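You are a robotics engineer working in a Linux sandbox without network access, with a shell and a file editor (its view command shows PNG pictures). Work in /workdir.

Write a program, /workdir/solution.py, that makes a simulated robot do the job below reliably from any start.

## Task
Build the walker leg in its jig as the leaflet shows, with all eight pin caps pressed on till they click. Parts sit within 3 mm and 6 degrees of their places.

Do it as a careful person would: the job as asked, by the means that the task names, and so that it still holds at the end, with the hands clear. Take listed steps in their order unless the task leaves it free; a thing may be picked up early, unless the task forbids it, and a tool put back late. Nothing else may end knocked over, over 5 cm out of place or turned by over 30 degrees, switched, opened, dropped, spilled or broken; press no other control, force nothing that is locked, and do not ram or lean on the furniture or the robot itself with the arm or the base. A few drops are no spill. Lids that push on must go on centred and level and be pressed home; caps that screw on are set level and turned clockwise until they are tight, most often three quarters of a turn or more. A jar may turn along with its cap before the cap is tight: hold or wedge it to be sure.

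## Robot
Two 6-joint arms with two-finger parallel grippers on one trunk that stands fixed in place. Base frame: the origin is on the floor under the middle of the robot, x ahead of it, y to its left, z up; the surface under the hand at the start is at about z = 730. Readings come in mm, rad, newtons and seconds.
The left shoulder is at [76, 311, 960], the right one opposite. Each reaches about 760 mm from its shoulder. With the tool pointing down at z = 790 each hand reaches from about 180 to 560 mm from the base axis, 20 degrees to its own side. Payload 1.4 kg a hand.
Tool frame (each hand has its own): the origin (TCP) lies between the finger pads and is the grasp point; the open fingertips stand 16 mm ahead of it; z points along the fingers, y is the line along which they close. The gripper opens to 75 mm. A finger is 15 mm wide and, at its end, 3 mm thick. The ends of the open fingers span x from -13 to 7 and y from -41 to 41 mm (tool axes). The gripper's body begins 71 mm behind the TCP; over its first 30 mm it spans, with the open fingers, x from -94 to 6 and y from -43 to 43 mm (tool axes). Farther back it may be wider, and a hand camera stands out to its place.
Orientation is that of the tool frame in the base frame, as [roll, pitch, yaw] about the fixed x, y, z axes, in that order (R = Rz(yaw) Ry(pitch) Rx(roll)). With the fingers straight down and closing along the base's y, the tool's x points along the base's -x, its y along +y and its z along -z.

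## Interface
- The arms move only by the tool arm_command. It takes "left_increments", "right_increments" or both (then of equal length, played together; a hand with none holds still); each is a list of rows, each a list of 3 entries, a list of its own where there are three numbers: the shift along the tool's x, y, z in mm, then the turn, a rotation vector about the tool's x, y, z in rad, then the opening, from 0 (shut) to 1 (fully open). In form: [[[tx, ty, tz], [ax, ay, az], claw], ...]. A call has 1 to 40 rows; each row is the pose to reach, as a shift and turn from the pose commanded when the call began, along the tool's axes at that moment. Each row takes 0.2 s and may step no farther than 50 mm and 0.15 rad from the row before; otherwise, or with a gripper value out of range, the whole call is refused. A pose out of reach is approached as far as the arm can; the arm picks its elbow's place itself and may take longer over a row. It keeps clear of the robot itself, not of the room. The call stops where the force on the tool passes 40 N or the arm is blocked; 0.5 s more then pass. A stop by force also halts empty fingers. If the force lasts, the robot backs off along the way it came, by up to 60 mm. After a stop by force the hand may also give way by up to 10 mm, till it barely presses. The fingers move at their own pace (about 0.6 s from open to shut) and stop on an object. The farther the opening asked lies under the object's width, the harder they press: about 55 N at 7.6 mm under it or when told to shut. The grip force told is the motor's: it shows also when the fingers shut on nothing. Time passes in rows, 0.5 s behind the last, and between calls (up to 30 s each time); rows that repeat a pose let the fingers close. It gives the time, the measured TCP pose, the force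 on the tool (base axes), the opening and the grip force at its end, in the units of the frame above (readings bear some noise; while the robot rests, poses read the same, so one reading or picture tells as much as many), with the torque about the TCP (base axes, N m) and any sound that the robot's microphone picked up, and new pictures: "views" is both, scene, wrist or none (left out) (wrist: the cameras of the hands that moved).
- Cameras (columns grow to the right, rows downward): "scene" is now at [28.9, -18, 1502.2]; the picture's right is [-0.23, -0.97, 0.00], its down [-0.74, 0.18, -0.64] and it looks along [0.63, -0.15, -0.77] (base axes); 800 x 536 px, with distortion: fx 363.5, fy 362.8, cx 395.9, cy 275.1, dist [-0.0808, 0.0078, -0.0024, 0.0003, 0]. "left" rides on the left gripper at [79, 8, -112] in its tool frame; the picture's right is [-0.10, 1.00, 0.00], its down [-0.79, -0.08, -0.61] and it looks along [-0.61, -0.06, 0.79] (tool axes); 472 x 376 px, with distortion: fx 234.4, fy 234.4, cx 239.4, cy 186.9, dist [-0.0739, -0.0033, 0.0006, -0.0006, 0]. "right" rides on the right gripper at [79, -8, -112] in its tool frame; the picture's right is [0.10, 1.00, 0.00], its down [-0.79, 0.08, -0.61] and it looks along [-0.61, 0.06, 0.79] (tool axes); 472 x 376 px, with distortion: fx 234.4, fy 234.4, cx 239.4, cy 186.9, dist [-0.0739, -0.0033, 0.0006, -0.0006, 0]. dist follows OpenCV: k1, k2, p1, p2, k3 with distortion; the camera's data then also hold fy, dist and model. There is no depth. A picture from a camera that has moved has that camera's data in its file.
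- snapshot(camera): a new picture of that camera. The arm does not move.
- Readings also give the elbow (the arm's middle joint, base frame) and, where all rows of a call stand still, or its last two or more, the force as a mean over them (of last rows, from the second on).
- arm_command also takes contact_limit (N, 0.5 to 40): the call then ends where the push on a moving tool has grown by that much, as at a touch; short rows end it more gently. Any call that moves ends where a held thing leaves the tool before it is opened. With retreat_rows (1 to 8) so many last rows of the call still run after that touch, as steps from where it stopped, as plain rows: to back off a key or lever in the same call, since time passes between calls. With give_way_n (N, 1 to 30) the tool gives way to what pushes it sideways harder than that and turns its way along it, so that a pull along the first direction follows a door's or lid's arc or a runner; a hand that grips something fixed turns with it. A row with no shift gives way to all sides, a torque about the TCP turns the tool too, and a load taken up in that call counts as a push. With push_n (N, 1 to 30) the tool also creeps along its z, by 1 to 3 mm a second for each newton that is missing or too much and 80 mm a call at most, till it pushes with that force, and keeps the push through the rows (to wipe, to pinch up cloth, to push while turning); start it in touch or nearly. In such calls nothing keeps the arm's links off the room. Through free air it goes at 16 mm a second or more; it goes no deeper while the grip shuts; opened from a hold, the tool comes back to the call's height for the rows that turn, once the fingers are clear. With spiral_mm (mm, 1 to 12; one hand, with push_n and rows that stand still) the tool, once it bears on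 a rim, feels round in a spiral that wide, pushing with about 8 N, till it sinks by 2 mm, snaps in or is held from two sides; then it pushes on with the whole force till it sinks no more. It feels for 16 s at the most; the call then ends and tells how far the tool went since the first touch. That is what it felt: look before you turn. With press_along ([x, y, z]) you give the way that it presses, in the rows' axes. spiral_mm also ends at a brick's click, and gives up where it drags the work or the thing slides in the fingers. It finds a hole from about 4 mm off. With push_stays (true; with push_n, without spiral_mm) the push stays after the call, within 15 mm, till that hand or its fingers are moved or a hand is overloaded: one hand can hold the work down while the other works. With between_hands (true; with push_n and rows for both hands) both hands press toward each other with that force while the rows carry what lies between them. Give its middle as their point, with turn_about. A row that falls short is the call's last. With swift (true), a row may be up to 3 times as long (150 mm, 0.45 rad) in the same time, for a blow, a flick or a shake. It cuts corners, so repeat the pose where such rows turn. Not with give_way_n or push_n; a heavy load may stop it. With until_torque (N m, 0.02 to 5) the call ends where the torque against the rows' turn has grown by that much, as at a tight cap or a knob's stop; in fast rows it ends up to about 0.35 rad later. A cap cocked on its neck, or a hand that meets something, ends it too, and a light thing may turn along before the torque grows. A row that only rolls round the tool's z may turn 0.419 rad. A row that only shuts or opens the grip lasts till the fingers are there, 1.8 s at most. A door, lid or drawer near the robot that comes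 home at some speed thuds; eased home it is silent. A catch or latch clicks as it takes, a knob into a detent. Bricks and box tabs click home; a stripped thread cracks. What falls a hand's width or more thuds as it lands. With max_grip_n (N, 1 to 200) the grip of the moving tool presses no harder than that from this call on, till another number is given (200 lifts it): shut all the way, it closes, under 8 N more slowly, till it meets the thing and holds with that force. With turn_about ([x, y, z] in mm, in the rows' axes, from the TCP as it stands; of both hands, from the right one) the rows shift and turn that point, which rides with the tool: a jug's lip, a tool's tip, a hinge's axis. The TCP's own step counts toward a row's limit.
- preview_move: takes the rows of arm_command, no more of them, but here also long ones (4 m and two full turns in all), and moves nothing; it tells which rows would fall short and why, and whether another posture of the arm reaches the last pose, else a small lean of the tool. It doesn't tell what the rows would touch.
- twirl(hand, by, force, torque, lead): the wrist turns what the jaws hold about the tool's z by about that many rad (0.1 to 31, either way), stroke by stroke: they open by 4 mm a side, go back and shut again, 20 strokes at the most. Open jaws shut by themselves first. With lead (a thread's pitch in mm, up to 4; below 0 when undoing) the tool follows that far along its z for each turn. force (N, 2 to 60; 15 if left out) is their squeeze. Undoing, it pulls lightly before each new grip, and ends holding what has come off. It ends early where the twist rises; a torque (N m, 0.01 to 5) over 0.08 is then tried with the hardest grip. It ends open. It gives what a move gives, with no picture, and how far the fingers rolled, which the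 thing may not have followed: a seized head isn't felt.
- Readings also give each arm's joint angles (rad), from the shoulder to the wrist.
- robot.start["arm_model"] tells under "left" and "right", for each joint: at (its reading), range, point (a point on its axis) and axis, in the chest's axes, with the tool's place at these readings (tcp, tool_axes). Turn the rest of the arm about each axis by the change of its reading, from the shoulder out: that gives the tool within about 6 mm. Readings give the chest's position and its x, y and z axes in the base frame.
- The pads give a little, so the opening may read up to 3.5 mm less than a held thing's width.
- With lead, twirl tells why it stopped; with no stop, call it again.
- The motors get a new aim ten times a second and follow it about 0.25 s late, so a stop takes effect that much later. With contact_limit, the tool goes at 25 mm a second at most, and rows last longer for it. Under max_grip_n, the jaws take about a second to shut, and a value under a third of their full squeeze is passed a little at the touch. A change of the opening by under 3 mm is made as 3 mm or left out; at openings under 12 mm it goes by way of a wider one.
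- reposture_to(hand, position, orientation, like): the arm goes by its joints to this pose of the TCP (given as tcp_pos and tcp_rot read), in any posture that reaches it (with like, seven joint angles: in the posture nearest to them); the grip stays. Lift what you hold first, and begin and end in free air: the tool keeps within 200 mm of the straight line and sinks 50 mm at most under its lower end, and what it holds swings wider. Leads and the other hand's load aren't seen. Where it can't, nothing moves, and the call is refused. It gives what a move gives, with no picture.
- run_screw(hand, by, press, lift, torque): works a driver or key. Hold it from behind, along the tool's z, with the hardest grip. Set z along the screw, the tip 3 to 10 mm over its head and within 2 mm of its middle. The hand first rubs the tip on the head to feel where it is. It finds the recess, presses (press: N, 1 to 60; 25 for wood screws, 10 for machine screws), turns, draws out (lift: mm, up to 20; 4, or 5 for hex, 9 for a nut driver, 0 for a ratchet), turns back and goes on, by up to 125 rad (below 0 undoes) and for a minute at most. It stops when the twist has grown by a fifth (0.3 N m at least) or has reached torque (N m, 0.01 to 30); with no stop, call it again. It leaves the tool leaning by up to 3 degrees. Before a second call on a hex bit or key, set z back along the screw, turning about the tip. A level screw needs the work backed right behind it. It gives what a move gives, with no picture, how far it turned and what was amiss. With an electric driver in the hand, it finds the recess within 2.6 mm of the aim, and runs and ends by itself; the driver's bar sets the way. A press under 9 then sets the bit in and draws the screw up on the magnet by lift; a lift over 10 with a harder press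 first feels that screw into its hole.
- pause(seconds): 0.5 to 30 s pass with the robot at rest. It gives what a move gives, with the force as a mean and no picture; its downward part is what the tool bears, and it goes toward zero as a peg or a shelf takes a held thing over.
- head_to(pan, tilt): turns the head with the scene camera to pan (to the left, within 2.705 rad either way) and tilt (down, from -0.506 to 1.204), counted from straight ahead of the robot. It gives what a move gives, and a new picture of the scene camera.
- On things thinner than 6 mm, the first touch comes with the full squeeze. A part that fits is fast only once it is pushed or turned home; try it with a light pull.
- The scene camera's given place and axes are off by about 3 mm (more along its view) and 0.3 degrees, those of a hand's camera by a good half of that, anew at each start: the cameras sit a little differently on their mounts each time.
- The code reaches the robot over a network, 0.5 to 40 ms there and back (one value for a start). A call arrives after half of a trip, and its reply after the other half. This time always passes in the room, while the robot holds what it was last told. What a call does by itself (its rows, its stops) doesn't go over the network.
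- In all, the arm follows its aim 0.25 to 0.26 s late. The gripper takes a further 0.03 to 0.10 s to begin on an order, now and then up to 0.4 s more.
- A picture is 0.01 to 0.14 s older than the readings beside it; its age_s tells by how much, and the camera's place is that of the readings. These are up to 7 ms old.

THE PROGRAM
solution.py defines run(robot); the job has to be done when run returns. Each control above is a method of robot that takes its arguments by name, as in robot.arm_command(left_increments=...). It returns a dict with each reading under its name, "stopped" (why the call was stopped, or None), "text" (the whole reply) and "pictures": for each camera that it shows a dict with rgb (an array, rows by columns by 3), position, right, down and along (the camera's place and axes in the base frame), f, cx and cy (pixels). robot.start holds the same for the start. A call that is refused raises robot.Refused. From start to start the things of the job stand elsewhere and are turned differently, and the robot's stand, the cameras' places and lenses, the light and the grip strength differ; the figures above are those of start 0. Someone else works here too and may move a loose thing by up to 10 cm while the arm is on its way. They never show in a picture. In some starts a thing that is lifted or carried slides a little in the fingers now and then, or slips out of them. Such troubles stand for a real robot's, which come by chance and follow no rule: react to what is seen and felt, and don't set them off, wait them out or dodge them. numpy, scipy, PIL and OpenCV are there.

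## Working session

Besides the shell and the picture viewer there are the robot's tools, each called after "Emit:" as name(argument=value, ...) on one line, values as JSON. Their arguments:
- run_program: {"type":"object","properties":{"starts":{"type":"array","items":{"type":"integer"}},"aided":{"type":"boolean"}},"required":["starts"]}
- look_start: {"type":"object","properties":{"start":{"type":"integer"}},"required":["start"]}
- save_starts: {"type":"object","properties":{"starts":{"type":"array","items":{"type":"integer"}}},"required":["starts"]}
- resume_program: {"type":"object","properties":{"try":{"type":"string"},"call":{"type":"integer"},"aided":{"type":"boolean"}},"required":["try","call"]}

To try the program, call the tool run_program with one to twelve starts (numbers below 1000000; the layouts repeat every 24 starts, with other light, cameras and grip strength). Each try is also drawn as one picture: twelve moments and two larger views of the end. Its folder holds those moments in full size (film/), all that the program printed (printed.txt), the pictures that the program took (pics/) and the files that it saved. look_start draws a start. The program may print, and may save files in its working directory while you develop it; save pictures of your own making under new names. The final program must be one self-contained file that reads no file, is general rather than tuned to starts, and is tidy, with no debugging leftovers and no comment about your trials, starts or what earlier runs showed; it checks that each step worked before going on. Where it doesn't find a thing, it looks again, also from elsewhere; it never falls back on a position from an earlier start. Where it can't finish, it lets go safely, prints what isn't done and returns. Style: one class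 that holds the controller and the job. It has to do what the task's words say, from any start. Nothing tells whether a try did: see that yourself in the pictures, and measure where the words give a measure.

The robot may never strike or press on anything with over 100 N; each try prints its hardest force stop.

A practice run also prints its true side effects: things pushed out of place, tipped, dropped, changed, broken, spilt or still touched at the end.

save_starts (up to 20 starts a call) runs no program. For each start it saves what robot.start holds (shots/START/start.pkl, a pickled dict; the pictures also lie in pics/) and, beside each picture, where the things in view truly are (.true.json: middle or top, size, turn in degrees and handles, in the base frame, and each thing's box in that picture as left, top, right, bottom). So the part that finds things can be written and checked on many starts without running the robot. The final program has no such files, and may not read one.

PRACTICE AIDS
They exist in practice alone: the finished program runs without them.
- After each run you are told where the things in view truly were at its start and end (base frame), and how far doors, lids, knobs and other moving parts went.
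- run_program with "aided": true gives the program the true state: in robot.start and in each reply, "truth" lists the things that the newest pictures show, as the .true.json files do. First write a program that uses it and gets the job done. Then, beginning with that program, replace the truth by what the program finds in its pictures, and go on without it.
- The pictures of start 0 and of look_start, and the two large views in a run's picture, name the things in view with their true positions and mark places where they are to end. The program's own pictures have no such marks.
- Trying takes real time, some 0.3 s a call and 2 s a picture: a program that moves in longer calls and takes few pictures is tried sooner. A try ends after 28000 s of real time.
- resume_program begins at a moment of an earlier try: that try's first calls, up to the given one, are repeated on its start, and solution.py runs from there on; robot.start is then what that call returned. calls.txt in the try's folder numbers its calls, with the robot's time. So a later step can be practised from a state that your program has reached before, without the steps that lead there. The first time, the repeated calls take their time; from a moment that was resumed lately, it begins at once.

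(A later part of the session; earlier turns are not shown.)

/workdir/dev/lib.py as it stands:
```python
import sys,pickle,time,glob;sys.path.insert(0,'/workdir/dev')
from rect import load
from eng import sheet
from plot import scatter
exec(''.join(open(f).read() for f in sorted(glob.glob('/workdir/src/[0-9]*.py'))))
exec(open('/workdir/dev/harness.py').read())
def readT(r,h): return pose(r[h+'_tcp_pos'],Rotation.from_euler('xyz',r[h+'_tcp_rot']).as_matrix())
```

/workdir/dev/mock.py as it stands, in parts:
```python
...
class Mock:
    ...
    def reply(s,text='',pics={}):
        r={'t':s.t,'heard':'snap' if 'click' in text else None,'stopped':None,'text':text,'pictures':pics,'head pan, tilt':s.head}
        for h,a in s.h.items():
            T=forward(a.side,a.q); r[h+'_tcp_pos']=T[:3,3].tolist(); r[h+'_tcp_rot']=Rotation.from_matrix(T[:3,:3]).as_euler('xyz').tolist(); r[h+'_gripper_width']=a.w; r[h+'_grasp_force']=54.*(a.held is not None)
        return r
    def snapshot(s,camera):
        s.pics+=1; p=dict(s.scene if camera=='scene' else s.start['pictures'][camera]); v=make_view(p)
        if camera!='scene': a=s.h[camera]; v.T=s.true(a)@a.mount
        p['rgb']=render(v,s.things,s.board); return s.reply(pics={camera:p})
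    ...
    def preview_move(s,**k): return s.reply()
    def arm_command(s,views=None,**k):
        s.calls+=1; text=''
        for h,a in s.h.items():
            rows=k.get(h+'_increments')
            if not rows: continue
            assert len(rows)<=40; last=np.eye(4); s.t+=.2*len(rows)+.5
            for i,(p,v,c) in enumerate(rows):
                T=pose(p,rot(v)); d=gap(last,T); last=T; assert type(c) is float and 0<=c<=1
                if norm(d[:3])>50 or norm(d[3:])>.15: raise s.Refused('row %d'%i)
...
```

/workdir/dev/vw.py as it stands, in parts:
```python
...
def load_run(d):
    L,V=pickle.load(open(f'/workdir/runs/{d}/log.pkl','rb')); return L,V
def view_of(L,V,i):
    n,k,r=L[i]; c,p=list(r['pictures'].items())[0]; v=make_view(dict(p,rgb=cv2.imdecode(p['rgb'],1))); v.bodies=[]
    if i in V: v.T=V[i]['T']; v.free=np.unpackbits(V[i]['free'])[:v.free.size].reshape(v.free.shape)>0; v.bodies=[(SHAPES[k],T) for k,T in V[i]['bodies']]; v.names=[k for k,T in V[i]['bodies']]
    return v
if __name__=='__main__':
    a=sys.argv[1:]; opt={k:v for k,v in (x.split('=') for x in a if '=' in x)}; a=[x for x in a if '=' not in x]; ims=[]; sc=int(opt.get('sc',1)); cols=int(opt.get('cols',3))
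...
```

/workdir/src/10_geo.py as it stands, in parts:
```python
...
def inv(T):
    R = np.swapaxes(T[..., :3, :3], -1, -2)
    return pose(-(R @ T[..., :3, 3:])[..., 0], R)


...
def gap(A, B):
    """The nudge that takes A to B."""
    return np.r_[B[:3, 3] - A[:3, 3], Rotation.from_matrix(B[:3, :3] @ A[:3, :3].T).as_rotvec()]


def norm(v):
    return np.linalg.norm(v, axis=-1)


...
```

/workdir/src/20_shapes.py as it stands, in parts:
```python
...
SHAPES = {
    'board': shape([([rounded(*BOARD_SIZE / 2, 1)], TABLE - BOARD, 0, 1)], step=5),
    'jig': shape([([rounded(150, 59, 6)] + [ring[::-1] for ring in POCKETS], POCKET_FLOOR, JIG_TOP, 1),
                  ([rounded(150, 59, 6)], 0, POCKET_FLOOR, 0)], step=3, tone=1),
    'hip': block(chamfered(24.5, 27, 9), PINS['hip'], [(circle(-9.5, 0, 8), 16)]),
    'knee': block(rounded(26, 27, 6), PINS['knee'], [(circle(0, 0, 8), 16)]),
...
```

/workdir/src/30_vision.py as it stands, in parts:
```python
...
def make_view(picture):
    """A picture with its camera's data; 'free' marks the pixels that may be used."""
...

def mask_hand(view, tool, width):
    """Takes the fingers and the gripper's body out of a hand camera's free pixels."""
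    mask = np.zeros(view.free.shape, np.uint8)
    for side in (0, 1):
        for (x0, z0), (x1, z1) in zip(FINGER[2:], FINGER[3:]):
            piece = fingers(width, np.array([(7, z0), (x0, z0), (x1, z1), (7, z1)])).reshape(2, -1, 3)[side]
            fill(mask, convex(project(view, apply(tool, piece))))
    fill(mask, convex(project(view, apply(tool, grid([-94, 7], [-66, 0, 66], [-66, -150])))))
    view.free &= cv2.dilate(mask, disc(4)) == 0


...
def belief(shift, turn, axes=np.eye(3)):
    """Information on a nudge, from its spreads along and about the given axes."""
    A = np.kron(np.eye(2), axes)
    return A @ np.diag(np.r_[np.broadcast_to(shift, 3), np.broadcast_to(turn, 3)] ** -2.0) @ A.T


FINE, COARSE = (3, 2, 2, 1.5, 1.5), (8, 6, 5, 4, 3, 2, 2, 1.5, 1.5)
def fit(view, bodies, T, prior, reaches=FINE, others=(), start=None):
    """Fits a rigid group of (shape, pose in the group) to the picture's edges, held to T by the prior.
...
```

View /tmp/m.png

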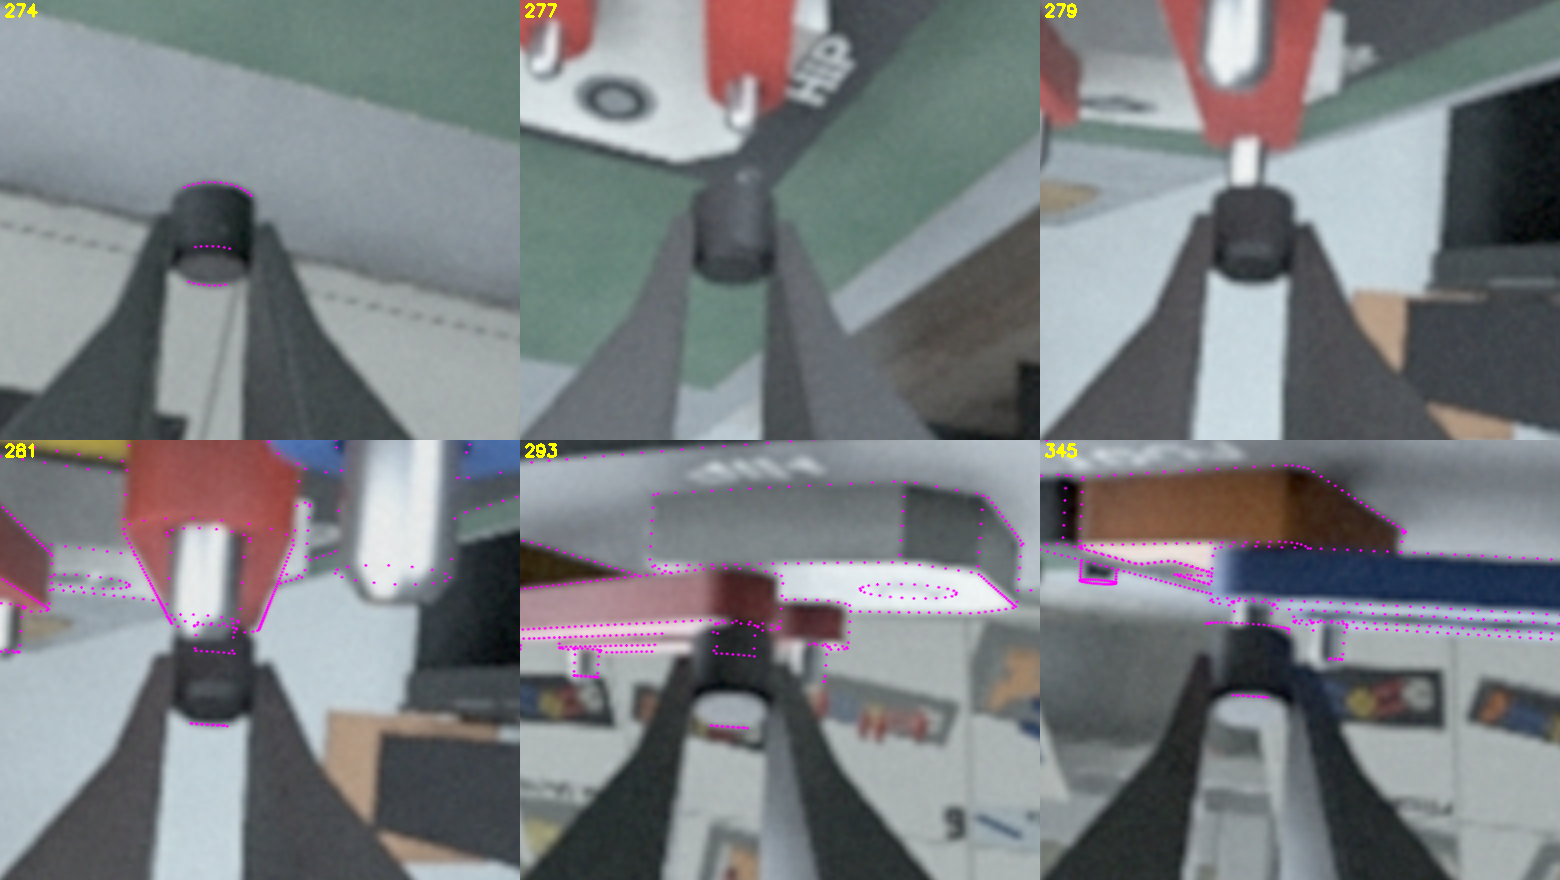

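```bash
cd /workdir && cat > dev/st.py <<'E'
import re,sys,glob,numpy as np
rows=[]
def vec(l): return np.array([float(x) for x in re.findall(r'\[([^\[]*\|[^\]]*)\]',l)[-1].replace('|',' ').split()])
for d in sorted(sum([glob.glob('/workdir/runs/%s*'%p) for p in sys.argv[2:]],[])):
    cur=None; name=None; tries=0
    for l in open(d+'/dbg.txt'):
        w=l.split()
        if len(w)<2: continue
        if w[1]=='PICK': name=w[2]; tries=0; slid=[]; arm='left' if ' left ' in l else 'right'
        if w[1]=='slid?':
            a,b=float(w[2]),float(w[4])
            if b>a+.06: slid.append(vec(l))
        if w[1]=='SEAT': tries+=1; cur=dict(run=d.split('/')[-1],i=int(w[0]),name=name,lean=int(w[-1]),tries=tries,ok=False,arm=arm,press=''); rows.append(cur)
        if cur is None: continue
        if w[1]=='hover': cur['h'+w[2]]=vec(l); cur['slid']=list(slid)
        if w[1]=='pushed': cur['p']=vec(l); cur['way']=w[3]
        if w[1]=='press': cur['press']+=w[2]+('! ' if 'snap' in l else ' ')
        if w[1]=='DONE': cur['ok']=True
        if w[1] in('DONE','SETBACK'): cur=None
import collections
S=collections.defaultdict(lambda:[0,0])
for r in rows:
    if r['tries']==1: S[r['name']][0]+=r['ok']; S[r['name']][1]+=1
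print('first tries ok:',{k:'%d/%d'%tuple(v) for k,v in S.items()})
f=lambda v:'[%s]'%' '.join('%.1f'%x for x in v)
for r in rows:
    if (sys.argv[1]==r['name'] or sys.argv[1]=='fail' and not r['ok']) and r['tries']<=1 and 'p' in r:
        print(r['run'],r['i'],r['name'],r['arm'][0],'L%d'%r['lean'],'OK' if r['ok'] else 'FAIL','h13',f(r['h13'][:3]),'h5',f(r['h5'][:3]),'p',f(r['p'][:5]),r['press'],'slid '+' '.join(f(s[[0,2,4]]) for s in r['slid']) if r['slid'] else '')
E
python3 dev/st.py cap 019
```

```text
first tries ok: {'hip': '5/6', 'knee': '5/6', 'foot': '6/6', 'sole': '5/6', 'thigh': '10/12', 'shin': '9/12', 'cap': '32/50'}
019_start0 274 cap r L30 FAIL h13 [0.3 1.5 16.9] h5 [-2.9 3.5 3.8] p [-0.3 1.5 4.4 0.7 0.2] 23 32  slid [-1.7 -0.7 25.2]
019_start0 388 cap r L23 FAIL h13 [-5.5 -8.0 0.5] h5 [-1.3 0.9 2.7] p [0.9 -0.3 3.3 0.6 -0.1] 23 32 23 32  slid [-1.9 -0.5 -22.3] [-0.5 -0.5 -5.3]
019_start0 424 cap r L7 OK h13 [-8.0 -5.5 7.1] h5 [-2.5 -1.6 0.6] p [0.2 0.2 1.0 0.4 -0.4] 23!  
019_start0 447 cap r L27 FAIL h13 [-5.0 -7.7 1.3] h5 [-4.2 -7.1 0.4] p [-5.4 -6.1 6.3 -1.7 0.7]  slid [-2.1 -0.7 -27.1]
019_start0 535 cap r L11 FAIL h13 [4.3 5.1 26.4] h5 [-1.1 1.8 3.9] p [0.2 0.2 5.1 0.3 0.5] 23 32  slid [-1.5 1.6 11.4]
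019_start0 609 cap l L29 OK h13 [4.6 -1.1 19.0] h5 [0.5 0.3 3.3] p [-0.3 0.1 1.7 -0.3 0.2] 23 32!  slid [-1.7 -3.7 6.1]
019_start0 632 cap l L0 FAIL h13 [5.3 0.2 18.6] h5 [-4.0 0.1 2.2] p [1.5 -3.0 6.7 0.2 -0.7]  
019_start1 254 cap r L23 FAIL h13 [-2.8 1.7 16.8] h5 [-1.7 -1.5 1.2] p [-3.0 1.5 -0.8 11.2 19.6] 23 32  slid [2.3 -2.5 10.8]
019_start1 292 cap r L0 OK h13 [0.3 0.7 16.5] h5 [-0.1 -0.4 3.7] p [-0.3 -0.1 0.8 -0.6 -0.5] 23!  
019_start1 314 cap r L8 FAIL h13 [1.2 0.7 16.1] h5 [-1.0 -0.3 2.7] p [-1.2 2.7 4.8 -0.2 -0.5] 23 32  slid [-0.2 1.7 10.4]
019_start1 357 cap r L29 OK h13 [-2.3 1.7 17.0] h5 [-1.0 2.5 5.2] p [0.4 -0.6 0.7 -0.1 0.0]  slid [0.0 -0.6 -3.1]
019_start1 378 cap r L0 OK h13 [-1.3 2.3 17.6] h5 [-0.5 1.4 4.2] p [-0.6 -0.7 1.8 0.3 0.3] 23!  
019_start1 399 cap r L0 OK h13 [-0.5 1.2 14.4] h5 [0.8 1.3 7.3] p [-0.2 -0.4 1.0 -0.5 0.1] 23!  
019_start1 421 cap r L0 FAIL h13 [-0.4 3.1 17.0] h5 [-0.2 0.7 4.7] p [-1.2 3.4 -0.4 -3.4 -0.5]  
019_start1 462 cap l L56 FAIL h13 [0.8 1.1 16.8] h5 [-1.2 -1.3 5.4] p [0.3 0.6 5.7 -5.2 5.9]  slid [-0.8 2.8 33.2] [-1.0 0.9 -5.6] [-0.7 0.3 -3.2]
019_start1 507 cap r L15 FAIL h13 [-3.9 1.7 15.3] h5 [1.6 -1.2 3.2] p [0.5 0.5 6.3 -0.6 -1.2]  slid [-3.3 0.4 -13.7]
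019_start10 232 cap r L0 OK h13 [-2.3 -0.3 15.8] h5 [-0.1 -0.3 5.6] p [0.9 0.2 0.1 0.7 0.0] 23!  
019_start10 253 cap r L0 OK h13 [-2.1 -0.1 15.0] h5 [-0.7 2.0 7.5] p [-0.3 -0.5 -0.1 0.3 0.4] 23!  
019_start10 274 cap r L0 OK h13 [-1.7 0.8 16.3] h5 [-0.5 0.2 5.2] p [-0.2 0.1 -0.1 -0.1 -0.1] 23 32 23!  slid [-0.8 -0.1 -27.9]
019_start10 305 cap r L0 FAIL h13 [-1.9 1.3 16.3] h5 [0.4 1.0 5.8] p [-0.5 0.4 5.2 0.3 0.3] 23 32  
019_start10 347 cap r L0 OK h13 [0.1 0.7 15.6] h5 [-0.6 -0.1 5.0] p [-0.6 -0.1 -0.2 -0.4 -0.2] 23!  
019_start10 369 cap r L0 OK h13 [-1.0 0.0 16.3] h5 [-0.0 0.2 4.7] p [-0.3 0.4 0.6 -0.2 -0.2] 23!  
019_start10 391 cap r L0 FAIL h13 [-0.3 3.1 15.9] h5 [-3.9 7.2 7.6] p [-3.8 3.9 8.5 2.7 1.0]  slid [-8.1 -3.7 -29.7]
019_start10 441 cap r L8 OK h13 [0.6 0.0 17.2] h5 [-0.2 -0.1 4.8] p [-2.8 -1.4 2.3 5.0 -18.9] 23!  
019_start13 311 cap r L56 FAIL h13 [-1.0 0.4 19.3] h5 [0.6 1.0 3.9] p [2.0 0.8 0.0 -0.0 -0.4] 23 32 23 32  slid [0.1 1.0 26.6]
019_start13 345 cap r L15 FAIL h13 [0.6 1.2 20.4] h5 [-5.5 3.3 7.1] p [5.2 -1.1 -1.5 -0.4 -0.8]  slid [-4.8 -1.8 -14.6]
019_start13 450 cap r L0 OK h13 [-0.4 1.2 22.8] h5 [-2.7 1.0 -1.5] p [0.9 0.8 0.0 0.3 -0.2] 23 32 23!  slid [1.4 -0.9 11.7]
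019_start13 480 cap r L1 OK h13 [0.0 1.5 19.2] h5 [-1.3 0.1 -1.5] p [0.3 0.6 0.4 0.7 -0.1] 23 32 23!  slid [-0.1 1.4 11.9]
019_start13 510 cap r L0 OK h13 [1.3 1.9 22.4] h5 [-0.2 0.9 4.8] p [-0.1 0.1 0.2 0.3 0.5] 23!  slid [-0.0 -0.7 -1.9]
019_start13 532 cap r L0 FAIL h13 [0.2 -0.2 20.2] h5 [-0.5 -0.9 3.9] p [0.9 0.4 6.4 0.4 -0.0]  slid [-1.0 -0.2 -27.5]
019_start13 600 cap r L15 OK h13 [0.6 1.6 21.7] h5 [-1.2 0.0 -2.0] p [-1.7 0.5 0.5 0.1 0.4] 23 32 23!  slid [0.3 -0.1 8.4]
019_start13 631 cap r L15 OK h13 [-0.3 1.7 22.7] h5 [0.6 0.4 4.8] p [0.1 0.6 0.2 -5.8 7.0] 23!  
019_start13 652 cap r L15 FAIL h13 [0.9 1.4 19.9] h5 [0.9 0.5 6.5] p [2.4 2.3 12.0 0.2 -0.5]  slid [0.7 -0.5 9.2]
019_start4 257 cap r L15 OK h13 [-0.9 1.4 14.1] h5 [0.1 0.0 6.9] p [0.1 -0.3 0.5 0.1 0.3] 23!  
019_start4 278 cap r L0 FAIL h13 [-1.7 0.4 15.1] h5 [-0.5 0.2 5.1] p [1.7 1.9 8.1 1.1 0.1]  
019_start4 351 cap r L0 OK h13 [-1.2 1.9 15.3] h5 [-0.7 0.4 4.4] p [0.5 -0.2 1.1 -0.1 -0.3] 23!  
019_start4 373 cap r L0 OK h13 [0.3 0.1 15.8] h5 [-0.7 1.5 5.3] p [-1.5 2.4 -2.0 -25.5 -7.0]  
019_start4 404 cap r L0 OK h13 [-1.9 2.1 15.6] h5 [-0.1 -0.2 3.5] p [0.0 0.1 -0.3 0.4 0.6] 23!  
019_start4 425 cap r L15 OK h13 [-1.1 1.7 15.1] h5 [-1.3 1.4 4.6] p [-0.4 0.2 1.6 0.8 0.6] 23!  
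019_start4 447 cap r L0 OK h13 [-0.9 0.4 13.0] h5 [0.1 0.4 6.1] p [0.3 -0.3 0.8 -0.2 -0.2]  
019_start4 467 cap r L0 OK h13 [-0.6 0.3 15.3] h5 [-0.6 0.2 4.4] p [-0.3 0.1 2.5 -1.2 -3.0] 23!  
019_start5 268 cap r L1 OK h13 [0.4 0.3 14.1] h5 [0.1 0.5 4.8] p [-0.1 -0.7 -1.1 0.3 0.3]  slid [-0.9 1.1 -2.1]
019_start5 288 cap r L0 OK h13 [2.2 0.6 15.4] h5 [-0.1 0.6 3.5] p [-0.5 -0.2 0.4 0.5 -0.1] 23!  
019_start5 321 cap r L0 OK h13 [1.8 1.7 18.2] h5 [0.4 0.3 4.4] p [0.2 -0.3 1.3 0.2 -0.0] 23!  
019_start5 343 cap r L0 OK h13 [0.7 1.3 14.0] h5 [0.6 1.2 6.1] p [-0.0 -0.5 1.3 -0.2 -0.1] 23!  
019_start5 365 cap r L0 OK h13 [1.2 1.2 15.0] h5 [-0.7 0.4 5.5] p [0.2 -0.5 1.9 0.0 0.2] 23!  
019_start5 386 cap r L0 OK h13 [0.8 2.5 15.8] h5 [0.3 -0.9 4.2] p [-0.0 -0.4 1.3 -0.6 -0.3] 23!  
019_start5 407 cap r L0 OK h13 [1.7 0.6 14.0] h5 [0.0 0.7 5.5] p [-0.1 0.1 0.8 -0.1 -0.4] 23!  
019_start5 428 cap r L11 OK h13 [0.3 1.4 14.9] h5 [0.3 1.0 3.1] p [-0.4 2.7 -1.5 0.5 0.5] 23 32 23!  slid [-2.3 2.7 11.5] [-0.8 2.0 1.5]
```

```bash
cd /workdir && for d in runs/019*; do awk -v d=$d '$2=="PICK"{n=$3} $2=="slid?" && n!="cap"{print d,n,$0} $2=="width"{print d,n,$0} /SETBACK stopped/{print d,n,$0}' $d/dbg.txt | cut -c6-170; done; python3 dev/st.py fail 019 | grep -v " cap "
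```

```text
019_start0 cap 743 width 0.0 of 14.0 
019_start0 cap 754 width 0.0 of 14.0 
019_start0 cap 1017 width 0.0 of 14.0 
019_start1 foot 81   slid? 0.65 -> 0.65 [0.6 -0.0 -0.6|0.18 0.19 0.02]
019_start10 foot 75   slid? 0.54 -> 0.54 [0.2 -0.1 0.0|-0.16 -0.33 -0.35]
019_start10 foot 77   slid? 0.50 -> 0.51 [-0.2 0.1 0.4|-0.48 0.76 -0.16]
019_start13 sole 160   slid? 0.54 -> 0.54 [-0.9 0.1 1.0|0.34 0.13 -0.18]
019_start13 cap 893 width 0.0 of 14.0 
019_start4 hip 53   slid? 0.45 -> 0.46 [-0.5 0.2 -0.4|-0.35 0.18 0.08]
019_start4 sole 136   slid? 0.57 -> 0.59 [-2.8 1.7 5.9|-0.07 2.11 -0.07]
019_start4 sole 138   slid? 0.52 -> 0.54 [-2.7 1.7 6.0|0.03 1.51 -0.00]
019_start4 sole 140   slid? 0.53 -> 0.56 [-2.5 1.6 5.8|-0.02 2.52 -0.15]
019_start4 cap 391 width 0.0 of 14.0 
019_start5 foot 104   slid? 0.59 -> 0.59 [-0.1 -0.1 0.1|-0.02 -0.00 0.09]
019_start5 thigh 147   slid? 0.55 -> 0.55 [-0.1 0.2 0.1|0.18 -0.77 -0.04]
019_start5 shin 189 width 0.0 of 14.0 
019_start5 shin 230   slid? 0.54 -> 0.56 [0.8 0.1 -1.2|-0.00 0.98 0.19]
019_start5 cap 307 width 0.0 of 14.0 
first tries ok: {'hip': '5/6', 'knee': '5/6', 'foot': '6/6', 'sole': '5/6', 'thigh': '10/12', 'shin': '9/12', 'cap': '32/50'}
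019_start0 50 knee l L57 FAIL h13 [-1.6 1.5 13.1] h5 [0.1 0.3 5.1] p [2.6 8.3 4.9 0.6 -1.2]  
019_start0 143 sole l L38 FAIL h13 [-6.2 -2.2 17.4] h5 [-0.9 0.1 3.8] p [1.0 -1.5 15.5 -1.0 0.4]  
019_start0 244 shin r L23 FAIL h13 [0.6 -0.8 16.6] h5 [0.9 0.6 4.3] p [3.0 0.9 17.0 -0.7 -0.8]  
019_start1 151 thigh l L0 FAIL h13 [0.2 -1.0 16.4] h5 [-0.3 1.7 4.7] p [-0.6 2.1 15.9 0.7 -0.2]  
019_start13 189 thigh l L0 FAIL h13 [-2.5 -1.2 16.3] h5 [0.9 1.1 3.2] p [1.0 0.1 14.7 -0.5 -0.0]  
019_start13 240 shin l L0 FAIL h13 [-2.7 1.1 14.6] h5 [-0.1 2.2 4.3] p [0.7 -3.2 15.4 -0.5 -0.8]  
019_start13 272 shin r L8 FAIL h13 [-1.0 0.2 17.3] h5 [-1.9 -1.4 4.4] p [0.9 0.6 15.2 0.6 -0.2]  
019_start5 29 hip l L0 FAIL h13 [-0.5 -0.3 13.9] h5 [-0.9 1.3 4.6] p [1.2 -2.4 4.6 -0.9 0.2]  
```

```bash
cd /workdir && p(){ echo "-- $1"; awk -v a=$2 -v b=$3 '$1>=a && $1<=b' runs/$1/dbg.txt | cut -c1-190; }; p 019_start4 20 50; p 019_start1 105 118; p 019_start10 128 140; p 019_start13 20 34; p 019_start5 180 225; p 019_start5 299 315; p 019_start4 383 398
```

```text
-- 019_start4
20 cal left 8 jig 0.64 n444 chi1 
22 stock hip [486. 270.] jig 0.86 n67 chi4: cap[490. 292.]0.62/0 shin[466. 178.]0.83/0 sole[539. 269.]0.34/116 hip[484. 281.]0.85/16 cap[525. 265.]0.35/90 cap[473. 222.]0.33/90 
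22 PICK hip [484. 281.] left cost 0.3 lean 9 w 54 seat 
24   refind 0.82 [0.4 -0.2 -0.1|0.01 -0.35 0.24]
26   refind 0.10 [0.7 0.0 -1.1|0.25 -0.42 0.03]
27 SETBACK the hip is not where it was 
29 stock hip [484. 281.] jig 0.00 n0: cap[486. 288.]0.50/0 shin[466. 179.]0.85/0 hip[484. 281.]0.91/16 cap[517. 268.]0.34/89 cap[581. 262.]0.33/89 cap[475. 224.]0.46/0 
29 PICK hip [484. 281.] left cost 0.8 lean 17 w 49 seat 
31   refind 0.80 [-0.3 -0.6 0.1|0.11 0.48 -0.43]
33   refind 0.26 [-0.3 0.7 0.5|0.21 0.38 0.06]
34 SETBACK the hip is not where it was 
37 stock hip [484. 281.] jig 0.90 n338 chi1: cap[490. 288.]0.62/0 shin[466. 179.]0.85/0 cap[525. 266.]0.41/90 hip[484. 281.]0.84/16 sole[469. 266.]0.33/64 cap[474. 225.]0.45/0 cap[577. 262.]
37 PICK hip [484. 281.] left cost 2.7 lean 17 w 54 seat 
39   refind 0.74 [0.4 -0.6 -0.9|0.26 -0.29 0.13]
41   refind 0.11 [0.2 -0.4 -0.3|-0.03 -0.16 0.02]
42 SETBACK the hip is not where it was 
45 stock hip [484. 281.] jig 0.00 n0: cap[480. 289.]0.61/0 shin[465. 179.]0.74/0 hip[482. 281.]0.78/16 cap[514. 267.]0.34/90 cap[474. 225.]0.41/0 
45 PICK hip [482. 281.] left cost 2.9 lean 17 w 49 seat 
47   refind 0.79 [1.5 0.2 -0.1|0.07 0.15 -0.68]
49   refind 0.48 [0.1 0.2 0.1|0.18 0.07 0.07]
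50   at [-0.1 -0.3 -0.6|-0.00 -0.24 0.14]
-- 019_start1
105 cal right 7 jig 0.61 n750 chi3 
107 cal right 8 jig 0.61 n738 chi5 
109   refind 0.70 [0.5 -0.9 1.8|0.11 -0.07 0.34]
111   refind 0.00 [1.3 0.2 1.3|-0.07 0.03 -0.25]
112 SETBACK the sole is not where it was 
114 stock sole [613. -12.] jig 0.70 n211 chi8: cap[549. -66.]0.64/0 cap[578.  51.]0.78/0 sole[565. -17.]0.64/0 sole[559. -20.]0.38/0 
114 PICK sole [565. -17.] right cost 3.0 lean 22 w 18 seat 
116   refind 0.62 [-0.5 -0.6 1.1|-0.03 -0.00 -0.23]
118   refind 0.59 [-0.1 -0.8 0.5|-0.12 0.09 -0.00]
-- 019_start10
128   judge 0.71 0.70 0.59 jig 0.62 n811 chi10 [0.1 0.4 0.5|0.64 -0.78 0.14]
128 DONE sole 
131 stock thigh [462. 114.] jig 0.63 n615 chi5: thigh[464. 113.]0.66/0 
131 PICK thigh [464. 113.] left cost 1.8 lean 8 w 14 seat 
133   refind 0.17 [16.4 -2.5 0.4|-0.15 -0.04 0.71]
134 SETBACK the thigh is not where it was 
136 stock thigh [334. 176.] jig 0.67 n291 chi3: thigh[340. 177.]0.69/0 cap[334. 189.]0.37/89 cap[340. 194.]0.35/89 thigh[340. 177.]0.69/0 
136 PICK thigh [340. 177.] left cost 1.2 lean 8 w 14 seat 
138   refind 0.74 [0.5 -1.1 0.6|-0.27 -0.03 -0.03]
140   refind 0.74 [-0.3 0.2 -0.2|-0.12 0.14 0.02]
-- 019_start13
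20 cal left 8 jig 0.52 n474 chi3 
23 stock hip [612. 373.] jig 0.00 n0: cap[622. 371.]0.59/0 cap[585. 366.]0.35/89 hip[615. 385.]0.82/17 hip[615. 385.]0.83/17 
23 PICK hip [615. 385.] left cost 9.2 lean 30 w 49 LAY 
25   refind 0.56 [-3.1 -0.1 -3.9|-0.10 0.77 -0.00]
27   refind 0.11 [4.2 0.3 4.2|-0.07 0.53 -0.65]
28 SETBACK the hip is not where it was 
31 stock hip [615. 385.] jig 0.55 n17: cap[629. 378.]0.46/89 hip[615. 386.]0.83/17 
31 PICK hip [615. 386.] left cost 11.7 lean 29 w 49 LAY 
33   refind 0.67 [0.2 -0.0 0.7|0.09 0.07 -0.06]
-- 019_start5
180   judge 0.73 0.70 0.59 jig 0.57 n588 chi10 [-0.2 0.8 1.7|0.97 -0.10 0.20]
180 DONE thigh 
182 stock shin [268. 145.] jig 0.73 n34: shin[270. 146.]0.63/0 
182 PICK shin [270. 146.] right cost 2.4 lean 8 w 14 seat 
185   refind 0.80 [0.1 1.9 -0.2|0.06 0.22 -0.02]
187   refind 0.79 [-0.5 0.4 1.1|0.17 0.08 0.15]
188   at [2.4 0.9 5.6|0.40 -0.66 0.06]
189 width 0.0 of 14.0 
192 SETBACK the shin is not in the fingers as it should be 
194 stock shin [ 550. -337.] jig 0.67 n483 chi10: shin[ 555. -333.]0.83/0 
194 PICK shin [ 555. -333.] right cost 1.3 lean 7 w 14 seat 
196   refind 0.83 [0.8 -0.1 0.3|-0.06 0.03 -0.09]
198   refind 0.82 [-0.4 0.0 -0.5|-0.20 -0.06 0.09]
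199   at [0.1 -1.4 0.7|-0.28 -0.15 -0.26]
202   grip 0.78 w 12.9 [0.4 0.2 -0.4|0.01 0.03 0.38]
202 SEAT [ 54. -15.] cost 0.1 lean 8 
205   hover 13 jig 0.67 n426 chi3 grip 0.81 [-0.9 0.5 13.1|1.52 1.11 0.58]
207   hover 5 jig 0.66 n413 chi0 grip 0.81 [0.8 0.2 7.2|0.36 0.47 0.47]
209   pushed way 0 jig 0.65 n417 chi11 grip 0.77 [0.2 -0.2 0.2|-0.06 -0.27 0.12]
213   judge 0.90 0.90 0.77 jig 0.68 n658 chi7 [0.1 0.0 -0.3|0.70 0.30 0.18]
213 DONE shin 
216 stock shin [272. 150.] jig 0.63 n826 chi1: shin[273. 146.]0.67/20 
216 SETBACK there is no way to take the shin 
218 stock shin [273. 146.] jig 0.63 n809 chi10: shin[273. 146.]0.67/20 
218 PICK shin [273. 146.] left cost 13.8 lean 21 w 14 LAY 
220   refind 0.68 [0.6 -2.9 -1.3|0.15 0.02 -0.29]
222   refind 0.63 [0.5 -0.9 -0.1|0.19 -0.01 0.22]
223   at [0.4 -0.6 -0.1|0.44 -0.17 0.06]
-- 019_start5
299 DONE cap 
301 stock cap [ 381. -455.] jig 0.00 n0: cap[ 382. -453.]0.80/0 
301 PICK cap [ 382. -453.] right cost 0.0 lean 0 w 14 seat 
303   refind 0.79 [0.1 -2.3 0.2|-0.03 -0.09 -0.33]
305   refind 0.81 [0.1 0.4 0.0|-0.04 -0.14 0.07]
306   at [0.4 1.3 6.8|0.04 0.33 0.24]
307 width 0.0 of 14.0 
310 SETBACK the cap is not in the fingers as it should be 
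313 stock cap [ 270. -382.] jig 0.68 n1091 chi2: cap[ 319. -333.]0.73/0 cap[ 271. -381.]0.64/0 cap[ 231. -393.]0.32/90 
313 PICK cap [ 271. -381.] right cost 0.0 lean 0 w 14 seat 
315   refind 0.78 [0.5 -1.1 0.2|0.06 -0.14 0.47]
-- 019_start4
383 DONE cap 
385 stock cap [ 326. -444.] jig 0.00 n0: cap[ 334. -456.]0.81/0 cap[ 297. -408.]0.66/0 cap[ 334. -456.]0.81/0 
385 PICK cap [ 334. -456.] right cost 0.0 lean 0 w 14 seat 
387   refind 0.79 [0.6 -0.0 0.0|-0.16 -0.10 -0.06]
389   refind 0.79 [0.3 0.2 0.3|0.03 -0.09 0.11]
390   at [0.4 -0.4 6.4|0.10 -0.01 -0.16]
391 width 0.0 of 14.0 
394 SETBACK the cap is not in the fingers as it should be 
396 stock cap [ 297. -408.] jig 0.70 n794 chi3: cap[ 333. -449.]0.73/0 cap[ 297. -409.]0.77/0 cap[ 262. -366.]0.64/0 cap[ 232. -366.]0.34/89 
396 PICK cap [ 297. -409.] right cost 0.0 lean 0 w 14 seat 
398   refind 0.68 [1.5 -0.3 -0.0|-0.13 -0.07 -0.13]
```

```bash
cd /workdir && cat > dev/held.py <<'E'
exec(open('/workdir/dev/vw.py').read().replace("__name__=='__main__'","0"))
def holds(run, kind=None):
    L,V=load_run(run); st=L[0][2]; out=[]
    for i in sorted(V):
        if V[i]['what']!='grip': continue
        g=view_of(L,V,i); h=L[i][1]['camera']; p=st['pictures'][h]; mount=inv(readT(st,h))@make_view(dict(p,rgb=cv2.imdecode(p['rgb'],1))).T
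        tool=g.T@inv(mount); k=min(range(len(g.bodies)),key=lambda k:norm(g.bodies[k][1][:3,3]-tool[:3,3]-11*tool[:3,2])+999*(g.names[k]=='jig')); name=g.names[k]
        if kind and name!=kind: continue
        w=L[i-1][2][h+'_gripper_width']; pics=[]
        for j in range(i,len(L)):
            n,kw,r=L[j]
            if n=='arm_command' and abs(r[h+'_gripper_width']-w)>3: break
            if n=='snapshot' and kw['camera']==h: v=view_of(L,V,j); v.T=mount; v.i=j; pics.append(v)
        out.append(Record(run=run,i=i,name=name,grip=inv(tool)@g.bodies[k][1],w=w,pics=pics,mount=mount))
    return out
E
cat > dev/t_held.py <<'E'
exec(open('/workdir/dev/held.py').read())
ims=[]
for run in sys.argv[1:]:
    for H in holds(run,'cap'):
        row=[cv2.resize((255*(v.rgb[112:180,232:282,::-1]/255.)**.6).astype(np.uint8) if 1 else 0,None,fx=2,fy=2,interpolation=cv2.INTER_CUBIC) for v in H.pics[:3]]
        if len(row)==3: im=np.hstack(row); cv2.putText(im,'%s %d'%(run[9:],H.i),(2,12),0,.45,(0,255,255),1); ims.append(np.pad(im,((0,4),(0,10),(0,0))))
ims=ims[:35]; ims+=[ims[0]*0]*(-len(ims)%5); cv2.imwrite('/tmp/m.png',np.vstack([np.hstack(ims[i:i+5]) for i in range(0,len(ims),5)]))
E
python3 dev/t_held.py 019_start1 019_start10 019_start13 019_start5
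```

```text
(no output)
```

View /tmp/m.png

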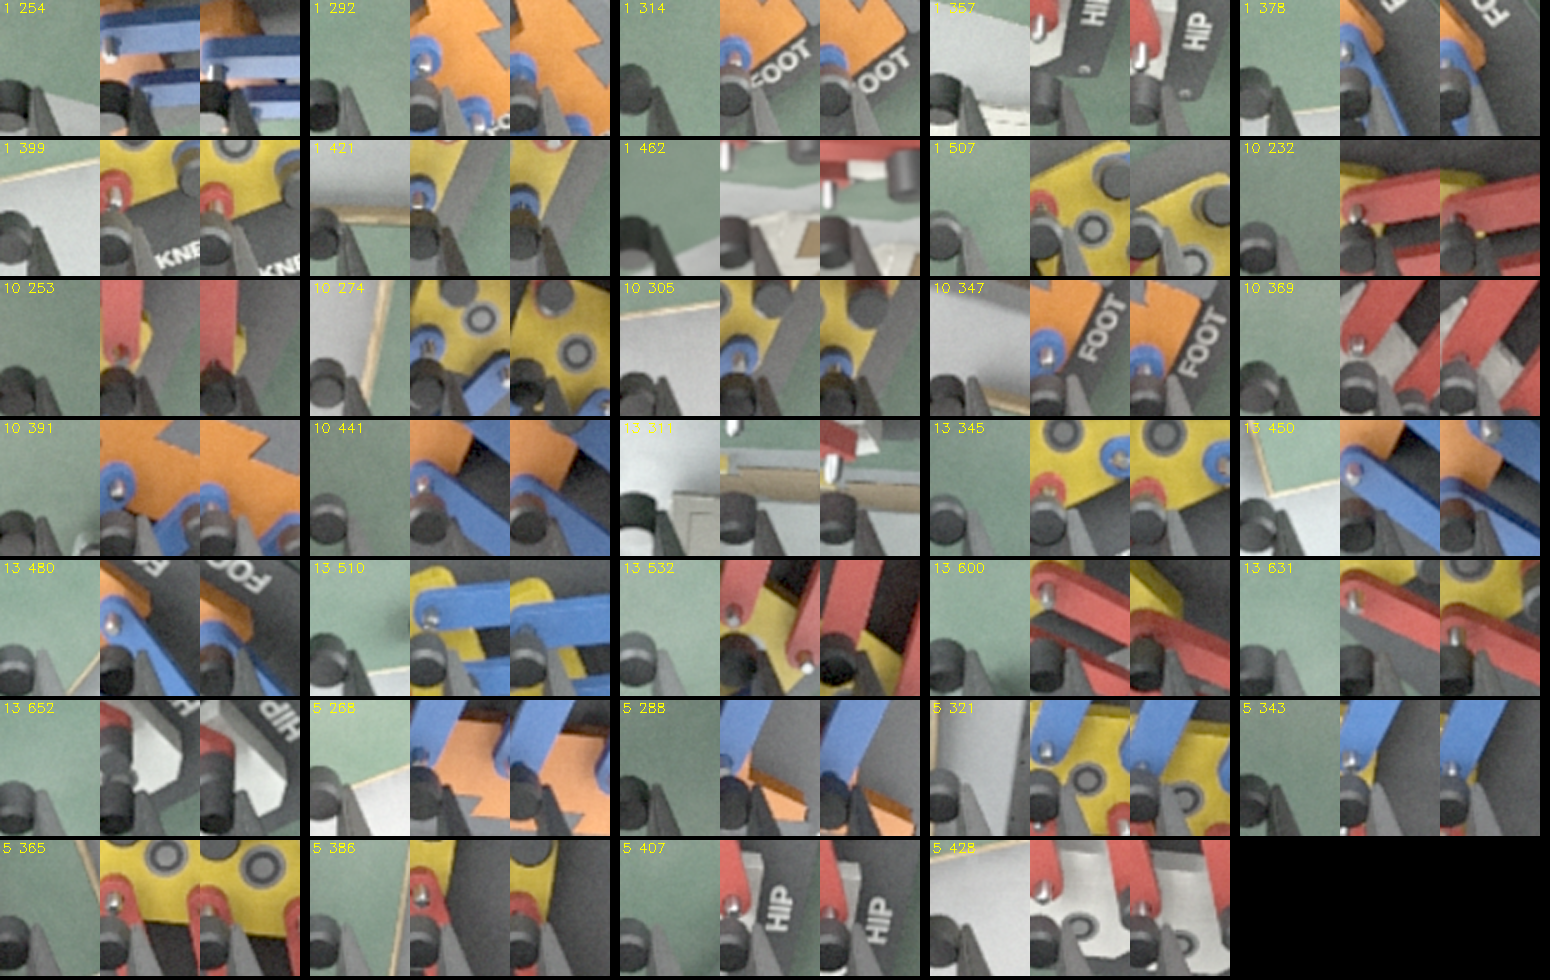

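```bash
cd /workdir && sed -i 's/def mask_hand(view, tool, width):/def mask_hand(view, tool, width, margin):/; s/view.free &= cv2.dilate(mask, disc(4)) == 0/view.free \&= cv2.dilate(mask, disc(margin)) == 0/' src/30_vision.py && cat > dev/t_held2.py <<'E'
exec(open('/workdir/dev/held.py').read())
HH=[H for run in sys.argv[1:] for H in holds(run,'cap') if H.pics[0].i and len(H.pics)>=3]
body=[(SHAPES['cap'],np.eye(4))]
for m in (4,2,1,0):
    Y={}; rep=[]; sc=[]
    for H in HH:
        F=[]
        for v in H.pics[:3]:
            v.free[:]=True; mask_hand(v,np.eye(4),H.w,m); T=H.grip.copy()
            if F: T=F[0].T
            else: T[1,3]=0
            f=fit(v,body,T,belief((1,2,1),(.01,.02,.02)),(5,4)+FINE if not F else (2,2,1.5,1.5)); F.append(f)
        Y.setdefault((H.run,H.mount[1,3]>0),[]).append(F[0].T[1,3]); rep+=[gap(F[0].T,f.T)[:3] for f in F[1:]]; sc.append([f.score for f in F]+[F[0].count])
    print(m,'y mean/sd',[(round(np.mean(y),1),round(np.std(y),2)) for y in Y.values() if len(y)>3],'repeat rms',np.sqrt((np.array(rep)**2).mean(0)),'max',np.abs(rep).max(0),'score',np.mean(sc,0),np.min(sc,0))
E
python3 dev/t_held2.py 019_start{0,1,10,13,4,5}
```

```text
Traceback (most recent call last):
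  File "/workdir/dev/t_held2.py", line 12, in <module>
    f=fit(v,body,T,belief((1,2,1),(.01,.02,.02)),(5,4)+FINE if not F else (2,2,1.5,1.5)); F.append(f)
  File "<string>", line 463, in fit
TypeError: unsupported operand type(s) for *: 'float' and 'dict'
```

```bash
cd /workdir && sed -i 's/Y={}/YY={}/; s/Y.setdefault/YY.setdefault/; s/in Y.values/in YY.values/' dev/t_held2.py && python3 dev/t_held2.py 019_start{0,1,10,13,4,5}
```

```text
4 y mean/sd [(np.float64(1.7), np.float64(0.76)), (np.float64(-2.1), np.float64(0.17)), (np.float64(0.2), np.float64(0.16)), (np.float64(-1.1), np.float64(0.23)), (np.float64(-0.6), np.float64(0.14)), (np.float64(-2.2), np.float64(0.17))] repeat rms [0.09 0.26 0.09] max [0.33 1.83 0.22] score [ 0.76  0.67  0.64 24.99] [ 0.53  0.42  0.39 18.71]
2 y mean/sd [(np.float64(1.7), np.float64(0.71)), (np.float64(-2.2), np.float64(0.12)), (np.float64(0.2), np.float64(0.08)), (np.float64(-1.1), np.float64(0.14)), (np.float64(-0.6), np.float64(0.14)), (np.float64(-2.2), np.float64(0.14))] repeat rms [0.09 0.18 0.11] max [0.32 0.72 0.27] score [ 0.73  0.66  0.64 37.02] [ 0.44  0.39  0.39 26.73]
1 y mean/sd [(np.float64(1.7), np.float64(0.66)), (np.float64(-2.2), np.float64(0.09)), (np.float64(0.2), np.float64(0.06)), (np.float64(-1.0), np.float64(0.11)), (np.float64(-0.6), np.float64(0.12)), (np.float64(-2.2), np.float64(0.14))] repeat rms [0.09 0.17 0.12] max [0.33 0.69 0.29] score [ 0.71  0.64  0.63 46.14] [ 0.41  0.33  0.38 32.08]
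0 y mean/sd [(np.float64(1.7), np.float64(0.67)), (np.float64(-2.2), np.float64(0.09)), (np.float64(0.2), np.float64(0.05)), (np.float64(-1.0), np.float64(0.13)), (np.float64(-0.6), np.float64(0.11)), (np.float64(-2.2), np.float64(0.12))] repeat rms [0.09 0.18 0.13] max [0.39 0.78 0.32] score [ 0.69  0.64  0.62 53.29] [ 0.37  0.3   0.38 33.86]
```

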